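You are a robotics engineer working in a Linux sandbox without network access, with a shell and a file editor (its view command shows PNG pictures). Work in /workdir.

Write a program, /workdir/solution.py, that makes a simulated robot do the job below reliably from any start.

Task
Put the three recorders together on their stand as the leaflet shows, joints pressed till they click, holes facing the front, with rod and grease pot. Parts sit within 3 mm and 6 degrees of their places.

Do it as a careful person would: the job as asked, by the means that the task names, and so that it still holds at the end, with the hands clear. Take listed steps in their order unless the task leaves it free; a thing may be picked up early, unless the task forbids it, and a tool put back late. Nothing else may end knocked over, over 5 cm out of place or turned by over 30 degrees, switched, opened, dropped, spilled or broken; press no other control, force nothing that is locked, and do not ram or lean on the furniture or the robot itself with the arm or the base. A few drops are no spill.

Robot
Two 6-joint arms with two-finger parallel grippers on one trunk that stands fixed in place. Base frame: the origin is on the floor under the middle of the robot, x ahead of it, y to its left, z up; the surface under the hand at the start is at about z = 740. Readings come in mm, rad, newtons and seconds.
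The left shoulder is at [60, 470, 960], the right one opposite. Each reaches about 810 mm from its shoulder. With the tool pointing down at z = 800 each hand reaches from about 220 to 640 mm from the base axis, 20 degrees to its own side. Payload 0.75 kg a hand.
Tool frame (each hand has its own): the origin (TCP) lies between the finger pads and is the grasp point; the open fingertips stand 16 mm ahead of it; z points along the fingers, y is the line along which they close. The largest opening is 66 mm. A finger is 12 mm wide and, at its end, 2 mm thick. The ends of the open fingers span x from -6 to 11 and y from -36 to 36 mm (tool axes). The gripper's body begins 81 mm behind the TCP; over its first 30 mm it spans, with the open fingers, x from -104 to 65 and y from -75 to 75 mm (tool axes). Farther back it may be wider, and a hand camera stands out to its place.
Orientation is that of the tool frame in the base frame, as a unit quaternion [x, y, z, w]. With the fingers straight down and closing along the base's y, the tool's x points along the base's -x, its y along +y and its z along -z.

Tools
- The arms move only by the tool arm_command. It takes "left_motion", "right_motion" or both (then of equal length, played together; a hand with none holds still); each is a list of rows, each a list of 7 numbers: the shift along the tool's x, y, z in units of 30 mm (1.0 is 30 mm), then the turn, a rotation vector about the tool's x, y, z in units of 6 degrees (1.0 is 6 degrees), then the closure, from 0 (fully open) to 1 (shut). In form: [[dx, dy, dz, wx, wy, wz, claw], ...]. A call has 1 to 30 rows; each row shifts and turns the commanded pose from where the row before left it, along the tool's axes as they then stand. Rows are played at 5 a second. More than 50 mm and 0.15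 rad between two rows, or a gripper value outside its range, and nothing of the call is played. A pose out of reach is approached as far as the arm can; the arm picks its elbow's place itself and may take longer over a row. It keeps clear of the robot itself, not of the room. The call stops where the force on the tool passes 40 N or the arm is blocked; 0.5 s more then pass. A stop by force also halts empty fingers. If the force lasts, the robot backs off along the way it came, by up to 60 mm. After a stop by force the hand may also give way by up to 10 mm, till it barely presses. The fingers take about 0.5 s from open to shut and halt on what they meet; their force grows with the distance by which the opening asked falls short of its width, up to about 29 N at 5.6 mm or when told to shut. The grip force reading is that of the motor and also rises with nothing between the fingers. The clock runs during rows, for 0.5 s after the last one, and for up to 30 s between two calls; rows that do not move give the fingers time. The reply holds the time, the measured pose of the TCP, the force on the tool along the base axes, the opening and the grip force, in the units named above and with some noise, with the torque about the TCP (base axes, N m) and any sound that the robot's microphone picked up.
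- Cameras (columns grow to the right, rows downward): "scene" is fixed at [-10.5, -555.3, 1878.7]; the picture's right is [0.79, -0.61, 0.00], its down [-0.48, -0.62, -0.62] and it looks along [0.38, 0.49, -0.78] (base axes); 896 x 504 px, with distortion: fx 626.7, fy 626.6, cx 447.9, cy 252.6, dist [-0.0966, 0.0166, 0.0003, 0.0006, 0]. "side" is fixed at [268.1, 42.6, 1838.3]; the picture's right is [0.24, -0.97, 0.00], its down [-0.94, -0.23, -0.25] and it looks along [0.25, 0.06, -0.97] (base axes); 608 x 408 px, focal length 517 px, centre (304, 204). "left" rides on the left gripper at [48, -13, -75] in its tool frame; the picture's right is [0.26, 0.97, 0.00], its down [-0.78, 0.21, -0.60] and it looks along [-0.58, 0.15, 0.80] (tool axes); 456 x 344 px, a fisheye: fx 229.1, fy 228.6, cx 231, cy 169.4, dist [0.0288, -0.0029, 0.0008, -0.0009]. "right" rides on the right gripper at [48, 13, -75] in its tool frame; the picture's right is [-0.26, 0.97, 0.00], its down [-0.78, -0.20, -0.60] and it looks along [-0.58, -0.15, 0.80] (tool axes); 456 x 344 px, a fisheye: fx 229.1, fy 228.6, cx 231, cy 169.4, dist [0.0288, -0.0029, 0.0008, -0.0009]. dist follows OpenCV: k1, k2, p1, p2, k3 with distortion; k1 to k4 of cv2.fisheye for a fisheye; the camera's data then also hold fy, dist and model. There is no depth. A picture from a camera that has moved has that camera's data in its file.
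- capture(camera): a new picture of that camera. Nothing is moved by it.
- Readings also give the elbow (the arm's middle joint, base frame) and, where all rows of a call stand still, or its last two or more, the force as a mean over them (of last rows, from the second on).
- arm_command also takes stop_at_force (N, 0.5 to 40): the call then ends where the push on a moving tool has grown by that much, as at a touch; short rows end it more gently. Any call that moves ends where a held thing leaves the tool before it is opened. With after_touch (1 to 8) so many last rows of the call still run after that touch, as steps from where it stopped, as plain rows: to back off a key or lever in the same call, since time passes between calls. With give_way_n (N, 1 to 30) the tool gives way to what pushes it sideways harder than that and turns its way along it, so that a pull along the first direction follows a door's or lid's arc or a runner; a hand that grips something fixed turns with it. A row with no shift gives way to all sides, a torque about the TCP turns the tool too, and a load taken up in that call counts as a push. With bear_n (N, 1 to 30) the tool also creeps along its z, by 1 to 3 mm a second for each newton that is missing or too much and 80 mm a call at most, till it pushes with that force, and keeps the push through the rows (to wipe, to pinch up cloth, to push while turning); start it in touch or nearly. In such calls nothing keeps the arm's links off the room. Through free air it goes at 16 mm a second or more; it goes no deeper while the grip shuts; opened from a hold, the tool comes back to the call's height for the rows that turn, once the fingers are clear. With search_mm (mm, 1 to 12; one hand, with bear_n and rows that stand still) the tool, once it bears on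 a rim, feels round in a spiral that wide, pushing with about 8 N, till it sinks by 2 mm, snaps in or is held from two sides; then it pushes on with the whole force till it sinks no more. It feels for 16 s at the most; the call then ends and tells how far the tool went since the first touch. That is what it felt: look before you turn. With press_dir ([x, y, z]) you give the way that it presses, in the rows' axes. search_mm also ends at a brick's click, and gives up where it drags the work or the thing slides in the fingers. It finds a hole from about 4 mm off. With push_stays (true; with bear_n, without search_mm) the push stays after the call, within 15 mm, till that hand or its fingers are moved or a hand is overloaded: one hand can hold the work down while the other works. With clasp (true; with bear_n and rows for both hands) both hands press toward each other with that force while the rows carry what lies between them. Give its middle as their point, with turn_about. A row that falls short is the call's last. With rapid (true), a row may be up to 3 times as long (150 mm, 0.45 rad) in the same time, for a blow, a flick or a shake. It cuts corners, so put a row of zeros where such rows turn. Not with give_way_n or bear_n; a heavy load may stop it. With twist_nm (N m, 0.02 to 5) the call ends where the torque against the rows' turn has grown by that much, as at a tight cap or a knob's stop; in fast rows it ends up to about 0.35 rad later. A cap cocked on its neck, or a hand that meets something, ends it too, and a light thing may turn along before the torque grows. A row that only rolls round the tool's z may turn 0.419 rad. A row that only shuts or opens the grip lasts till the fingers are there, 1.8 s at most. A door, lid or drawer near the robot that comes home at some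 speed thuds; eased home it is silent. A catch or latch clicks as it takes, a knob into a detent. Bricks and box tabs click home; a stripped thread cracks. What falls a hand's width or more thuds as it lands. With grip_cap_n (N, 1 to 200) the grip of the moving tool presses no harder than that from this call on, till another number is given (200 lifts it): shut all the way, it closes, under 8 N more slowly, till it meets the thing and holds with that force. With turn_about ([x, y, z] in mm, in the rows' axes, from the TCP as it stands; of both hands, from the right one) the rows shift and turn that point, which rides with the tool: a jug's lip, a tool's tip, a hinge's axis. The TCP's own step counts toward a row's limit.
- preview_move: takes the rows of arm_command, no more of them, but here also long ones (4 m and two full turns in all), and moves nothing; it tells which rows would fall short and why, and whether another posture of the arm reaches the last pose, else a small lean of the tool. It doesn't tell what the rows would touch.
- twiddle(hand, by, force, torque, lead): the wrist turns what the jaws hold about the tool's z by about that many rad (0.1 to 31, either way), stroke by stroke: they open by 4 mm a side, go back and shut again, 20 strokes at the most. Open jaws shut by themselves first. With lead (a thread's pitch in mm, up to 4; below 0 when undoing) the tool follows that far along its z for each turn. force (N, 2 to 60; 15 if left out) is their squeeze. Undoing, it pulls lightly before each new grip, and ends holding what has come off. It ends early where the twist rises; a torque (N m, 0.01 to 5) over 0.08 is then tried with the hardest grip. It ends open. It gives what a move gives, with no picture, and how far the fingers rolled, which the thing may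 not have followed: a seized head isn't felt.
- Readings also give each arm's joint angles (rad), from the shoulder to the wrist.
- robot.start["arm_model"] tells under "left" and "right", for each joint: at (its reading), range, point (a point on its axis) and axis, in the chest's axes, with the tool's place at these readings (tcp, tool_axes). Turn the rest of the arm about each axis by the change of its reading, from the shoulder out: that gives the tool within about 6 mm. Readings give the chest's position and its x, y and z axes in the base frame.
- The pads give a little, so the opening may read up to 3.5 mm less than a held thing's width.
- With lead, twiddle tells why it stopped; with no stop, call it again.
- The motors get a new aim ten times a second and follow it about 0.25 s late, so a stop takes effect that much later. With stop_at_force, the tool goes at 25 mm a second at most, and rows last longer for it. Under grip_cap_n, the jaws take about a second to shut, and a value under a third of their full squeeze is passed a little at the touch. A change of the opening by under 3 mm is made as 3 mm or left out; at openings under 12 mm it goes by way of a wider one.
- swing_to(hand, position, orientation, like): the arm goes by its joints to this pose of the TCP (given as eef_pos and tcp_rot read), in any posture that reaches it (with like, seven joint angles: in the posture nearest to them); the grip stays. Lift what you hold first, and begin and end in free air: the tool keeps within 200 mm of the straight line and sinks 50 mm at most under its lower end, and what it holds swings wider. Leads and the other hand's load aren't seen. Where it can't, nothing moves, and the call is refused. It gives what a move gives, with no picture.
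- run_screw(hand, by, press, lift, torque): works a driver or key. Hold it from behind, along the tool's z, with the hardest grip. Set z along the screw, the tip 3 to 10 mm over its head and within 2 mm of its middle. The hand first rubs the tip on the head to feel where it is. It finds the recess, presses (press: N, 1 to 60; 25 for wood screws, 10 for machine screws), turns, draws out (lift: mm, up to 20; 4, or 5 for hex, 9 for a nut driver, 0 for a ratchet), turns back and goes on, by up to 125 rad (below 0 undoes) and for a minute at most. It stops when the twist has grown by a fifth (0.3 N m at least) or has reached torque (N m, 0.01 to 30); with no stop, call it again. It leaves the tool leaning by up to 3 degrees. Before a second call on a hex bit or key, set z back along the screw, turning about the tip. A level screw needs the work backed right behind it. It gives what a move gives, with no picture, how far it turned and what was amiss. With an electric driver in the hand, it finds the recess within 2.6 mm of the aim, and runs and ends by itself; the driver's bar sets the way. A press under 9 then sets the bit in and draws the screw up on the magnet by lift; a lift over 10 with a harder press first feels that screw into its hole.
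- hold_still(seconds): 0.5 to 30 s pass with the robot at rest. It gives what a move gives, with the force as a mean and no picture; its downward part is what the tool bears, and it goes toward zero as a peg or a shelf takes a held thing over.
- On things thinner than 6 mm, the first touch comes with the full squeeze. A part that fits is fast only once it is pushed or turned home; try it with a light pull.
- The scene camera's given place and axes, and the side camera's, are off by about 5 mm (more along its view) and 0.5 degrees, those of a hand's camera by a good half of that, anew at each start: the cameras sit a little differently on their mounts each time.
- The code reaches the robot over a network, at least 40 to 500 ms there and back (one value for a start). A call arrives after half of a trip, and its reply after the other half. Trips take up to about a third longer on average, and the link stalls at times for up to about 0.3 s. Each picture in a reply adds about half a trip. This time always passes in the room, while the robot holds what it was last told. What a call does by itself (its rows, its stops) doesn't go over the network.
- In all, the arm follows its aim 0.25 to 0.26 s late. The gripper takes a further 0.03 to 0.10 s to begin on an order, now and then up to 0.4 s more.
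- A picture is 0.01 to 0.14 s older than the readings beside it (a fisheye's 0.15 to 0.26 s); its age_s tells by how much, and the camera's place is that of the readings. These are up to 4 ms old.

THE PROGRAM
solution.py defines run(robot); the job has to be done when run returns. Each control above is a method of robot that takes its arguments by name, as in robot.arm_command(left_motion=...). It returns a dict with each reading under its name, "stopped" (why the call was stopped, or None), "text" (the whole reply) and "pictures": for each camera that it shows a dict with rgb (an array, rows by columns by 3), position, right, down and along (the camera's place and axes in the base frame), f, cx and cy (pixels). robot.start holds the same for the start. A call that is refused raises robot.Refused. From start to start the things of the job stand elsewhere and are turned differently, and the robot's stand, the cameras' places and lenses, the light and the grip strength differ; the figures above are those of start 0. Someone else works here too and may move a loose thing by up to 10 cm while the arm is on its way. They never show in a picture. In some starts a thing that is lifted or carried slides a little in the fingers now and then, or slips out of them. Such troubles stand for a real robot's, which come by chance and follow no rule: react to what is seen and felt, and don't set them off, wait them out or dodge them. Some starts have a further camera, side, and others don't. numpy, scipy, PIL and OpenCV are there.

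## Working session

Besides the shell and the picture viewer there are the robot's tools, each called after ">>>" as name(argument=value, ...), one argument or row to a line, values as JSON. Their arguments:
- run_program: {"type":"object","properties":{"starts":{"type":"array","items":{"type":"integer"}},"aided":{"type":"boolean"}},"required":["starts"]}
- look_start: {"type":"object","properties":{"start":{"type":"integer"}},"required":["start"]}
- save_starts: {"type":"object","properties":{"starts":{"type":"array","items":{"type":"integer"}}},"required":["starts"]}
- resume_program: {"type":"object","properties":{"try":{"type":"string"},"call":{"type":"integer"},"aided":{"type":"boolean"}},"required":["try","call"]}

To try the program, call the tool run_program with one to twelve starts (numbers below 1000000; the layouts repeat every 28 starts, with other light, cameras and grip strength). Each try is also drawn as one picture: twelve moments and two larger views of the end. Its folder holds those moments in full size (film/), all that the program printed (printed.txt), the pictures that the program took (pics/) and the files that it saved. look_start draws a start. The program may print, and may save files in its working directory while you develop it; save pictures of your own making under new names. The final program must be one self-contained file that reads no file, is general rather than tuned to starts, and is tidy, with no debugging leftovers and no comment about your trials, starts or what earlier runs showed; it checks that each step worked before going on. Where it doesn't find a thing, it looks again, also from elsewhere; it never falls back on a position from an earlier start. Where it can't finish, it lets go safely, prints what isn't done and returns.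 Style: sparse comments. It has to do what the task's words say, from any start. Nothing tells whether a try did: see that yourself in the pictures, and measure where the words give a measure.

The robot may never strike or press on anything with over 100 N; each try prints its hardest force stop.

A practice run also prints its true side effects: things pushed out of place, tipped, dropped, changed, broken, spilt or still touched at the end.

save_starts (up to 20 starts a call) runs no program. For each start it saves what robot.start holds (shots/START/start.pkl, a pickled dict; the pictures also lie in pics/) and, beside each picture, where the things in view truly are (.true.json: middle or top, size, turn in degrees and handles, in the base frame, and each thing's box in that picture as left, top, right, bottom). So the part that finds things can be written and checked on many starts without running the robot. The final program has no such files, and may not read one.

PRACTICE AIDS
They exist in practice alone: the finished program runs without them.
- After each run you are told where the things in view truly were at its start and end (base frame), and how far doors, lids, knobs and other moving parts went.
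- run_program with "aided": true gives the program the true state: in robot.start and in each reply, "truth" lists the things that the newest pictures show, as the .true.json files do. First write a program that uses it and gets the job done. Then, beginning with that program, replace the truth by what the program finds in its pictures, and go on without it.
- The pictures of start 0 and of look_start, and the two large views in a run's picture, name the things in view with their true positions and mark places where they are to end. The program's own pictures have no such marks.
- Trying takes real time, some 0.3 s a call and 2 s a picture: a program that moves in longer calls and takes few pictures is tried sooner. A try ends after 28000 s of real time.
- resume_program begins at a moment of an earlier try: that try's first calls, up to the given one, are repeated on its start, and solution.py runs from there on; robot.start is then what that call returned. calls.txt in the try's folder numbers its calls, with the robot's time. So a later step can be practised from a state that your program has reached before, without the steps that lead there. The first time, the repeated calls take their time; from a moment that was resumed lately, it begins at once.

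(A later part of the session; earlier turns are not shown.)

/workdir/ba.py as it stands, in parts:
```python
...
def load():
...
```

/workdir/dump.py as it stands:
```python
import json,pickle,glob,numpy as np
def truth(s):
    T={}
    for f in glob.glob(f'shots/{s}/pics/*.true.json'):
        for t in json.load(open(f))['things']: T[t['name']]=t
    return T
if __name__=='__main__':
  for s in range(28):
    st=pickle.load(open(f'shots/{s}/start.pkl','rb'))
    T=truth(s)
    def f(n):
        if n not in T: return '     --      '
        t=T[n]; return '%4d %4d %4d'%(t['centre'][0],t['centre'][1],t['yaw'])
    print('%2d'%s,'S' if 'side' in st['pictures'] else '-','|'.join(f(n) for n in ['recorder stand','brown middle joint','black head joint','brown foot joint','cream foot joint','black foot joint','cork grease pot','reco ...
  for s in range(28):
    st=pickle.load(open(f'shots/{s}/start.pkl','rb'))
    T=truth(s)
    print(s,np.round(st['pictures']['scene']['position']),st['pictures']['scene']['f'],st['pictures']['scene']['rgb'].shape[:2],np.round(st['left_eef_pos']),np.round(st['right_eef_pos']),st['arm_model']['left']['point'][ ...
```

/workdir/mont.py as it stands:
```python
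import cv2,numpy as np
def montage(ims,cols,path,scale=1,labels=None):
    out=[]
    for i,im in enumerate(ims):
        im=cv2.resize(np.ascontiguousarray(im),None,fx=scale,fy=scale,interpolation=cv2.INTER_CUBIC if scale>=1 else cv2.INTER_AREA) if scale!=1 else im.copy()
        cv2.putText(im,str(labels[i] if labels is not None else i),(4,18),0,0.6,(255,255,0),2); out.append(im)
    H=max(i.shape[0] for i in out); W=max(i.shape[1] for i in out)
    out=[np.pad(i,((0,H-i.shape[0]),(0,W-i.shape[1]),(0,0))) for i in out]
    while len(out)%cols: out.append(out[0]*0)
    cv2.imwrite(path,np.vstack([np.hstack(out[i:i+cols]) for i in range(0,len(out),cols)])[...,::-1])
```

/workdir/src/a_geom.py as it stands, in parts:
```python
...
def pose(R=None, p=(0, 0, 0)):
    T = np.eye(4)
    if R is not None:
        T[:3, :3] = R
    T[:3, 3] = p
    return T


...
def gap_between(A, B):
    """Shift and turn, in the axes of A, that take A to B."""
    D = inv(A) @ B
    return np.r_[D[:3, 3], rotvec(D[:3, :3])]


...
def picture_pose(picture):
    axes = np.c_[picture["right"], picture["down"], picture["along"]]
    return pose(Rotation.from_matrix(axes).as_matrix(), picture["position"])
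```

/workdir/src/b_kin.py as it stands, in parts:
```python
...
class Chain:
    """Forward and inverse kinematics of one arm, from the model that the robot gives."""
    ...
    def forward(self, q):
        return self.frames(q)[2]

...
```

```bash
cd /workdir; cat ba.py solution.py; ls runs runs/006_start1 v | head -80; python3 - <<'E'
import pickle
import sys; sys.path.insert(0,'src')
G,p=pickle.load(open('ba.pkl','rb'))
print({k:round(float(v),2) for k,v in p.items()})
E
```

```text
from shapes import *
import shapes, json, os, time
from scipy.spatial import cKDTree
from dump import truth
FN=os.environ.get('FN','ba.pkl')
FREE=['recorder stand','long felted rest','short felted rest','brown foot joint','cream foot joint','black foot joint','cork grease pot']
MOUNT={'left':twist(np.array([48.2,-12.7,-74.3,-0.5437,-0.4183,1.2638])),'right':twist(np.array([48.2,12.7,-74.3,-0.4486,-0.5821,1.7587]))}
RUNS=[('005_start0',0),('006_start1',1),('006_start2',2),('006_start9',9)]
def load():
    G=[]
    for run,s in RUNS:
        D=pickle.load(open(f'runs/{run}/log.pkl','rb')); T=truth(s)
        g=dict(s=s,start=D['start'],T0={n:np.array([*T[n]['centre'][:2],T[n]['yaw']*DEG]) for n in FREE},shots=[],mount={h:np.zeros(6) for h in HANDS})
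        g['T']={n:v.copy() for n,v in g['T0'].items()}
        for sh in D['shots']:
            g['shots'].append(dict(cam=sh['cam'],pic=sh['pic'],read=sh['read'],tag=sh['tag'],cmd=sh['cmd'],C=picture_pose(sh['pic'])))
        G.append(g)
    return G
def make_scene(g,sh,S,rel):
    names=[];scene=[]
    W={n:flat(v[0],v[1],740,v[2]) for n,v in g['T'].items()}
    for n in FREE: names.append(n); scene.append((S[n],W[n]))
    for n,(par,T) in rel.items(): names.append(n); scene.append((S[n],W[par]@T))
    h=sh['cam']
    if h in HANDS:
        tool=sh['C']@inv(MOUNT[h]@twist(g['mount'][h])); gap=sh['read'][h+'_finger_gap']
        for n,s in (('fingerL',-1),('fingerR',1)): names.append(n); scene.append((S[n],tool@shift(y=s*gap/2)))
    return names,scene
def allpts(solids,T,eye,pitch):
    return apply(T,np.concatenate([s.outline((eye-T[:3,3])@T[:3,:3],pitch)[0] for s in solids]))
def sig(solids): return np.concatenate([np.r_[s.corners.ravel(),getattr(s,'z',[]),getattr(s,'r',[])] for s in solids])
if __name__=='__main__':
    p=dict(shapes.P)
    if os.path.exists(FN):
        G,pp=pickle.load(open(FN,'rb')); p.update({k:v for k,v in pp.items() if k in p})
    else:
        G=load(); S,rel=build(p)
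        for g in G:
            for sh in g['shots']:
                v=View(sh['cam'],sh['pic']); names,scene=make_scene(g,sh,S,rel)
                best=None
                for sg in ((16,12,12,8,5,3,2,1.2),(25,20,16,12,8,5,3,2,1.2)):
                    C=v.read
                    for s in sg:
                        sh['C']=C; names,scene=make_scene(g,sh,S,rel)
                        C,info=fitcam(v,C,scene,range(14),sig=(s,),prior=(1+12/s,0.1))
                    if info and (best is None or info['good']>best[0]): best=(info['good'],C)
                    if best and best[0]>0.6: break
                sh['C']=best[1] if best else v.read; sh['good']=best[0] if best else 0
            print(g['s'],np.array([sh['good'] for sh in g['shots']]))
    keys=list(p); 
    for it in range(int(sys.argv[1])):
        t0=time.time()
        S,rel=build(p); pert=[]
        for k in keys:
            e=1e-5 if k[:2] in('kr','kl') or k=='peg_tip' else 1e-3
            S2,rel2=build({**p,k:p[k]+e})
            pert.append((e,S2,rel2,[n for n in S if np.abs(sig(S[n])-sig(S2[n])).max()>1e-9 or (n in rel and np.abs(rel[n][1]-rel2[n][1]).max()>1e-9)]))
        K=len(keys); per=len(FREE)*3+12; N=K+per*len(G); H=np.zeros((N,N)); b=np.zeros(N); back=[]; allres=[]
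        for gi,g in enumerate(G):
            o=K+per*gi
            for j,n in enumerate(FREE):
                w=1/np.array([0.3,0.3,0.3*DEG])**2; i=o+3*j+np.arange(3); H[i,i]+=w; b[i]+=w*(g['T0'][n]-g['T'][n])
            for j,h in enumerate(HANDS):
                w=1/np.repeat([2.5,0.3*DEG],3)**2; i=o+21+6*j+np.arange(6); H[i,i]+=w; b[i]-=w*g['mount'][h]
            for sh in g['shots']:
                v=View(sh['cam'],sh['pic']); C=sh['C']; names,scene=make_scene(g,sh,S,rel)
                E=Edges(v,C,scene,range(len(scene)),3)
                s_,w=E.peaks(v,4); sg=float(sys.argv[2]); k=w*np.exp(-0.5*(s_/sg)**2); tot=k.sum(1); m=(k*s_).sum(1)/(tot+1e-9); wt=tot/(tot+0.15)
                world=E.owner<14; sh['good']=(tot>0.3)[world].mean() if world.sum()>30 else 0; sh['n']=world.sum()
                if sh['good']<0.45: wt=wt*~world
                if sh['tag']!='finger': wt=wt*np.where(world,1,0.05)
                gw=np.einsum('ni,nij->nj',E.normals,E.motion(v,C)); gc=gw@C[:3,:3]; Pc=(E.points-C[:3,3])@C[:3,:3]
                Jc=-np.c_[gc,np.cross(Pc,gc)]; J=np.zeros((len(E),N))
                for kk,n in enumerate(names):
                    i=np.flatnonzero(E.owner==kk)
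                    if not len(i): continue
                    if n.startswith('finger'):
                        J[np.ix_(i,o+21+6*HANDS.index(sh['cam'])+np.arange(6))]=Jc[i]; Jc[i]=0
                    else:
                        par=rel[n][0] if n in rel else n; j=o+3*FREE.index(par); d=E.points[i,:2]-g['T'][par][:2]
                        J[i,j]=gw[i,0]; J[i,j+1]=gw[i,1]; J[i,j+2]=d[:,0]*gw[i,1]-d[:,1]*gw[i,0]
                    for ki,(e,S2,rel2,ch) in enumerate(pert):
                        if n in ch:
                            T=scene[kk][1] if n not in rel else scene[kk][1]@inv(rel[n][1])@rel2[n][1]
                            Q=allpts(S2[n],T,C[:3,3],3/v.lens.f[0]); dist,ii=cKDTree(Q).query(E.points[i])
                            J[i,ki]=np.where(dist<0.01,np.einsum('ij,ij->i',gw[i],Q[ii]-E.points[i])/e,0)
                wt=wt/0.7**2; x0=gap_between(v.read,C); Wc=np.diag(1/np.repeat([30,0.1],3)**2)
                A=Jc.T@(Jc*wt[:,None])+Wc; B=Jc.T@(J*wt[:,None]); bc=Jc.T@(wt*m)-Wc@x0; Ai=np.linalg.inv(A)
                H+=J.T@(J*wt[:,None])-B.T@Ai@B; b+=J.T@(wt*m)-B.T@Ai@bc; back.append((sh,Ai,B,bc)); sh['cov']=Ai
                allres.append(m[(tot>0.3)&world])
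        for i,k in enumerate(keys):
            w=1/(0.02 if k[:2] in('kr','kl') else 0.1 if k=='peg_tip' else 0.003 if k in('stand_a','stand_b','lie_z','long_a','long_b','short_a','short_b','mx0','mx3','hx0','hx2') else 0.1 if k in ('rod_l','head_l','foot_l') else 2)**2
            H[i,i]+=w; b[i]+=w*(shapes.P[k]-p[k])
        x=np.linalg.solve(H,b); sd=np.sqrt(np.diag(np.linalg.inv(H)))
        for i,k in enumerate(keys): p[k]+=x[i]
        for gi,g in enumerate(G):
            o=K+per*gi
            for j,n in enumerate(FREE): g['T'][n]=g['T'][n]+x[o+3*j:o+3*j+3]
            for j,h in enumerate(HANDS): g['mount'][h]=g['mount'][h]+x[o+21+6*j:o+27+6*j]
        for sh,Ai,B,bc in back: sh['C']=sh['C']@twist(Ai@(bc-B@x))
        r=np.concatenate(allres); print(it,len(r),r.std(),np.mean([sh['good'] for sh,*_ in back]),time.time()-t0,flush=True)
        pickle.dump((G,p),open(FN,'wb'))
    print(', '.join('%s=%.*f(%.2f)'%(k,3 if k[0]=='k' else 1,p[k],sd[i]) for i,k in enumerate(keys)))
    for g in G: print(g['s'],[g['mount'][h]*[1,1,1,57,57,57] for h in HANDS],[sh['tag'][:1]+str(i) for i,sh in enumerate(g['shots']) if sh['good']<0.45])
import sys; sys.path.insert(0,'/workdir/src')
from dev import *
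import time
BODY=[(0,36,16),(0,-36,16),(-104,75,-81),(-104,-75,-81),(65,75,-81),(65,-75,-81),(-104,0,-150),(60,0,-200)]
def run(robot):
    t0=time.time()
    L=Log(robot)
    rng=np.random.default_rng(int(robot.start['left_eef_pos'][0]*10))
    tr={t['name']:np.array(t['centre']) for t in robot.start['truth']}
    down=lambda p,a=0: tool_pose(p,-EZ,-heading(a))
    park={'left':down((150,180,1080),-1.2),'right':down((150,-180,1080),1.2)}
    for h in HANDS: L.swing(h,park[h])
    L.shot('scene','clear'); L.shot('side','clear')
    for h,s,names in (('left',1,['recorder stand','black head joint']),('right',-1,['recorder stand','cream middle joint','cream middle joint'])):
        L.swing(h,look_pose((500,100+s*600,740),np.pi,85*DEG,210))
        for c in (0,0.25,0.5,0.7,0.85,1,0):
            L.call('arm_command',**{h+'_motion':[[0,0,0,0,0,0,c]]*4}); L.shot(h,'finger')
        L.swing(h,down((380,s*350,1050)))
        poses=[]
        while len(poses)<36:
            T=look_pose(tr[rng.choice(names)]+rng.normal(size=3)*(30,40,0),rng.uniform(-np.pi,np.pi),rng.uniform(25,89)*DEG,rng.uniform(170,330),up=rng.random()<0.7)
            T=T@turn(EZ,rng.normal()*0.5)
            P=apply(T,BODY)
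            if P[:,2].min()<885 or P[:,0].max()>680: continue
            qs=[q for q in L.chain[h].inverse(T) if L.chain[h].slack(q)>0.15 and abs(q[3])<1.8 and abs(q[4])>0.2]
            if qs: poses.append((T,qs[0]))
        while poses:
            i=int(np.argmin([np.abs(q-L.q(h)).sum() for T,q in poses])); T,q=poses.pop(i)
            if L.swing(h,T):
                L.call('hold_still',seconds=0.5); L.shot(h,'random')
        L.swing(h,down((350,s*300,1080))); L.swing(h,park[h])
    L.save(); print('real time',time.time()-t0)
runs:
003_start13
004_start0
005_start0
006_start1
006_start2
006_start9

runs/006_start1:
calls.txt
film
film.png
log.pkl
pics
printed.txt
solution.py

v:
a.png
b.png
left0.png
mont0.png
mont1.png
right0.png
scene0.png
side0.png
{'stand_h': 24.38, 'stand_bev': 4.17, 'board_bev': 2.67, 'peg0_x': -88.49, 'peg1_x': -16.02, 'peg2_x': 46.27, 'peg_y': 0.28, 'peg0_r': 6.73, 'peg1_r': 4.73, 'peg2_r': 3.82, 'peg1_h': 65.97, 'peg2_h': 55.06, 'peg_taper': 5.04, 'peg_tip': 0.57, 'ring_x': 98.55, 'ring_y': -24.02, 'ring_ro': 20.16, 'ring_ri': 14.88, 'ring_h': 30.06, 'sock_x': 102.53, 'sock_y': 28.27, 'sock_ro': 8.26, 'sock_ri': 3.68, 'sock_h': 62.13, 'stand_a': 125.0, 'stand_b': 54.98, 'long_a': 106.49, 'long_b': 109.99, 'short_a': 97.5, 'short_b': 64.99, 'board_h': 8.8, 'kr1': 0.76, 'kr2': 0.64, 'kl1': 0.69, 'kl2': 0.52, 'mid_body': 189.84, 'mid_t0': 16.83, 'mid_t1': 20.83, 'mid_r0': 12.36, 'mid_r1': 14.6, 'mid_c0': 9.53, 'mid_c1': 11.63, 'foot_l': 104.09, 'f_ringh': 8.71, 'f_ringr': 21.13, 'f_r1': 19.3, 'f_z2': 20.11, 'f_r2': 15.45, 'f_z3': 33.87, 'f_r3': 12.29, 'f_z4': 54.12, 'f_r4': 11.74, 'f_z5': 80.04, 'f_r5': 16.79, 'f_z6': 92.19, 'f_r6': 17.67, 'f_r7': 15.79, 'f_sock': 10.7, 'head_l': 178.15, 'h_r0': 15.98, 'h_z1': 9.83, 'h_r1': 18.96, 'h_z2': 27.82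, 'h_r2': 18.07, 'h_z3': 42.37, 'h_r3': 14.28, 'h_z4': 46.31, 'h_ring': 16.64, 'h_r4': 15.11, 'h_z5': 124.44, 'h_r5': 15.68, 'h_z6': 128.3, 'h_r6': 15.08, 'h_z7': 141.28, 'h_r7': 18.14, 'h_z8': 157.07, 'h_r8': 15.43, 'h_r9': 8.96, 'h_sock': 14.19, 'rod_r': 2.57, 'rod_z': 171.58, 'rod_hr': 6.55, 'rod_l': 224.48, 'pot_r': 14.37, 'pot_z': 13.18, 'pot_lr': 14.93, 'pot_h': 20.6, 'mx0': -78.5, 'mx1': -23.61, 'mx2': 31.51, 'mx3': 86.0, 'my': -3.01, 'hx0': -67.5, 'hx1': 2.44, 'hx2': 67.5, 'hy': 0.24, 'lie_z': 31.8, 'ta_x': 9.25, 'ta_z': 13.02, 'tb_x': -0.22, 'tb_z': 13.22, 'tip_y': -0.08, 'lo_x': -26.05, 'lo_y': 7.14, 'to_x': 19.28, 'to_y': 21.68}
```

View /workdir/start0/pics/000_scene.png

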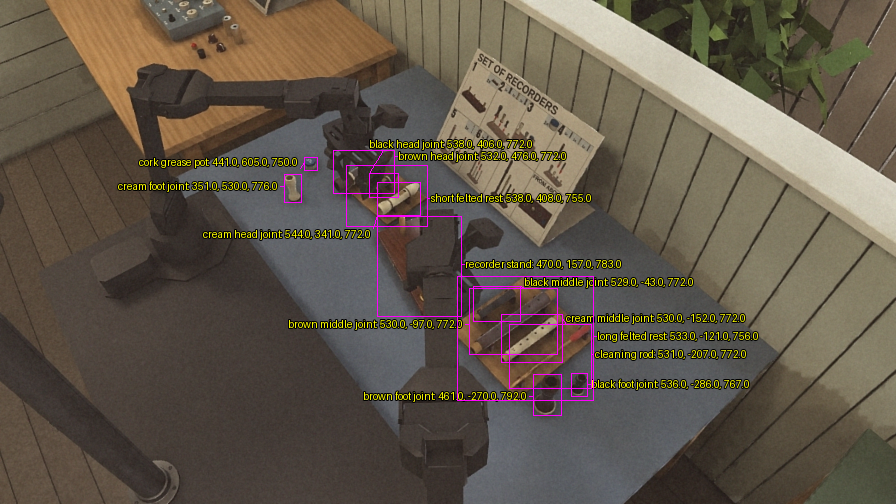

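View /workdir/start0/pics/000_side.png

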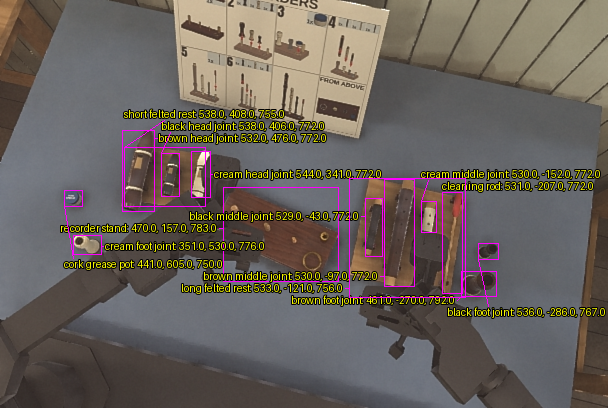

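```bash
cd /workdir; export OMP_NUM_THREADS=1 OPENBLAS_NUM_THREADS=1; python3 dump.py | head -28; cat > t.py <<'E'
from off import *
D=pickle.load(open('runs/006_start1/log.pkl','rb'))
sh=D['shots'][12]
print({k:v for k,v in sh['read'].items() if k.startswith('left') or k in('clock','stopped')})
print({k:v for k,v in sh['pic'].items() if k!='rgb'})
print(D['start']['arm_model']['left']['range'])
for h in HANDS:
    ch=Chain(D['start'],h); M=[];F=[]
    for sh in D['shots']:
        if sh['cam']==h:
            r=sh['read']; T=pose(Rotation.from_quat(r[h+'_tcp_rot']).as_matrix(),r[h+'_eef_pos'])
            M.append(inv(T)@picture_pose(sh['pic'])); F.append(inv(ch.forward(np.array(r[h+'_joint angles'])[ch.JOINTS]))@picture_pose(sh['pic']))
    for X in (M,F):
        d=np.array([gap_between(X[0],m) for m in X])*[1,1,1,57,57,57]; print(h,d[:7].std(0),d[7:].std(0))
E
python3 t.py
```

```text
 0 S  470  157 -101| 530  -97  -89| 538  406  -85| 461 -270  -98| 351  530  124| 536 -286   34| 441  605  -79|     --       740.0
 1 S  438  157  -29| 420  -71  -87| 406  402 -119| 444 -247  167| 404  571 -133| 519 -294 -127| 610  569  -94|     --       740.0
 2 S  552   94 -119| 557 -145  -90| 587  355  -88| 422 -331  -82| 337  469 -156| 529 -365  -65| 533  549 -107|     --       740.0
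 3 S  477  102 -116| 570 -139  -93| 555  355  -90| 501 -371  -87| 356  385   -1| 625 -338 -104| 686  479   11|     --       740.0
 4 S  538  221   14| 546   -4 -120| 592  450  -71| 434 -240  -77| 402  479 -149| 601 -223   65| 531  670  -34| 811  247  -91 740.0
 5 S  547  -33 -165| 485 -238  -93| 554  256  -91| 383 -427  -79| 402  386 -154| 651 -297  -99| 534  389    2|     --       740.0
 6 S  456   92  -98| 564 -144  -89| 498  359  -77| 403 -205  -26| 504  538 -145| 513 -348  -97| 688  500  -85|     --       740.0
 7 S  464   44  -95| 598 -200  -91| 450  315  -88| 472 -432   58| 399  496    7| 534 -421 -113| 566  509 -106|     --       740.0
 8 S  513   72  163| 548 -140  -93| 428  341 -103| 416 -359  -70| 497  548  -99| 573 -333  -70| 630  492 -103|     --       740.0
 9 S  467  141  -91| 517 -108  -90| 477  388  -97| 331 -189 -138| 402  570  121| 550 -294  -72| 604  581 -126|     --       740.0
10 S  449  105 -106| 535 -137  -89| 652  337  -95| 355 -196 -107| 380  451  159| 678 -347   98| 616  538  -70|     --       740.0
11 S  458  147  -78| 547  -91  -89| 554  402  -94| 446 -290 -131| 382  522   16| 554 -316  -69| 603  545 -155|     --       740.0
12 S  558  179  -33| 591  -52  -93| 505  415  -85| 428 -304  -83| 352  540 -103| 508 -310  -76| 647  431  -20|     --       740.0
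13 S  439   87  163| 517 -170  -74| 640  308  -71| 465 -367  -96| 405  424 -113| 528 -401 -118| 477  364 -108|     --       740.0
14 S  488   78   20| 621 -150  -90| 499  321  -66| 516 -362  -26| 645  406 -111| 618 -340  -56| 481  543  -72|     --       740.0
15 S  491  145  -92| 549  -89  -92| 451  415  -78| 320 -233  -94| 367  601  171| 391 -263 -121| 650  517  -73|     --       740.0
16 S  403   65  143| 513 -169  -85| 555  305  -90| 445 -414  -94| 410  417  122| 626 -371  108| 470  453  -59|     --       740.0
17 S  486   33   30| 601 -234  -95| 517  268  -85| 419 -462   57| 366  393 -121| 560 -408  109| 444  443   70|     --       740.0
18 S  489   92  -71| 509 -152  -90| 633  374  -83| 446 -360  172| 354  433  -54| 553 -315 -173| 648  523   56|     --       740.0
19 S  516  171 -150| 497  -65  -89| 578  424  -82| 391 -278   93| 567  571   97| 453 -251 -113| 429  535 -102| 782  131  -87 740.0
20 S  469  147  -72| 509  -94  -92| 548  411  -88| 379 -274  -57| 354  456  126| 495 -270  -93| 480  558   29| 803  212  -94 740.0
21 S  501  156   30| 438 -102  -96| 434  388  -94| 361 -323  110| 426  578 -106| 598 -223  -55| 505  529  -80|     --       740.0
22 S  515  164  -89| 517  -94  -93| 553  406  -86| 551 -318  -84| 419  563  -70| 623 -329  101| 700  507  -99|     --       740.0
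23 S  540   67  -90| 560 -177  -88| 571  316  -86| 391 -379 -142| 461  504 -117| 531 -400  -43| 441  392  -93|     --       740.0
24 S  467   94 -120| 557 -145  -90| 661  330  -91| 414 -340  -95| 438  553  -88| 490 -369 -123| 435  403  -70|     --       740.0
25 S  486  168  -91| 422  -67  -87| 505  405  -90| 347 -310   58| 342  552 -153| 492 -233  -86| 474  549  124|     --       740.0
26 S  513   61  -91| 535 -178  -85| 619  314  -86| 376 -338  -34| 439  339  135| 444 -425  -38| 440  482  -62|     --       740.0
27 S  489   96  -85| 563 -148  -90| 529  356  -96| 382 -250  -79| 385  550  -35| 513 -332  133| 606  530  -69|     --       740.0
{'stopped': None, 'clock': 29.9, 'left_eef_pos': [361.4, 254.6, 918.5], 'left_tcp_rot': [-0.408, 0.903, 0.117, 0.062], 'left_force': [2.2, -3.0, 0.6], 'left_mean force': [2.84, -1.94, -0.58], 'left_moment': [-0.03, 0.0, -0.05], 'left_finger_gap': 66.0, 'left_grasp_force': 0.1, 'left_joint angles': [0.731, 0.237, 0.0, 1.768, -0.215, 1.309, 1.653], 'left_elbow': [156.0, 384.0, 1238.1]}
{'position': array([337.2, 191.1, 978.4]), 'right': array([-0.9 ,  0.43,  0.1 ]), 'down': array([0.35, 0.54, 0.77]), 'along': array([ 0.28,  0.72, -0.63]), 'f': 229.1, 'cx': 231.0, 'cy': 169.4, 'fy': 228.6, 'dist': array([ 0.03, -0.  ,  0.  , -0.  ]), 'model': 'fisheye', 'age_s': 0.179}
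[[-3.05433, 3.05433], [-1.81514, 1.22173], [0.0, 0.0], [0.03491, 3.10669], [-3.05433, 3.05433], [-1.8326, 2.19911], [-3.05433, 3.05433]]
left [0.07 0.16 0.12 0.06 0.03 0.03] [0.6  0.7  0.34 0.05 0.05 0.04]
left [0.32 0.23 0.45 0.06 0.05 0.05] [0.55 0.74 0.39 0.05 0.07 0.05]
right [0.14 0.17 0.12 0.04 0.04 0.05] [0.54 0.43 0.27 0.06 0.04 0.04]
right [0.11 0.19 0.23 0.06 0.03 0.04] [0.61 0.48 0.46 0.05 0.06 0.04]
```

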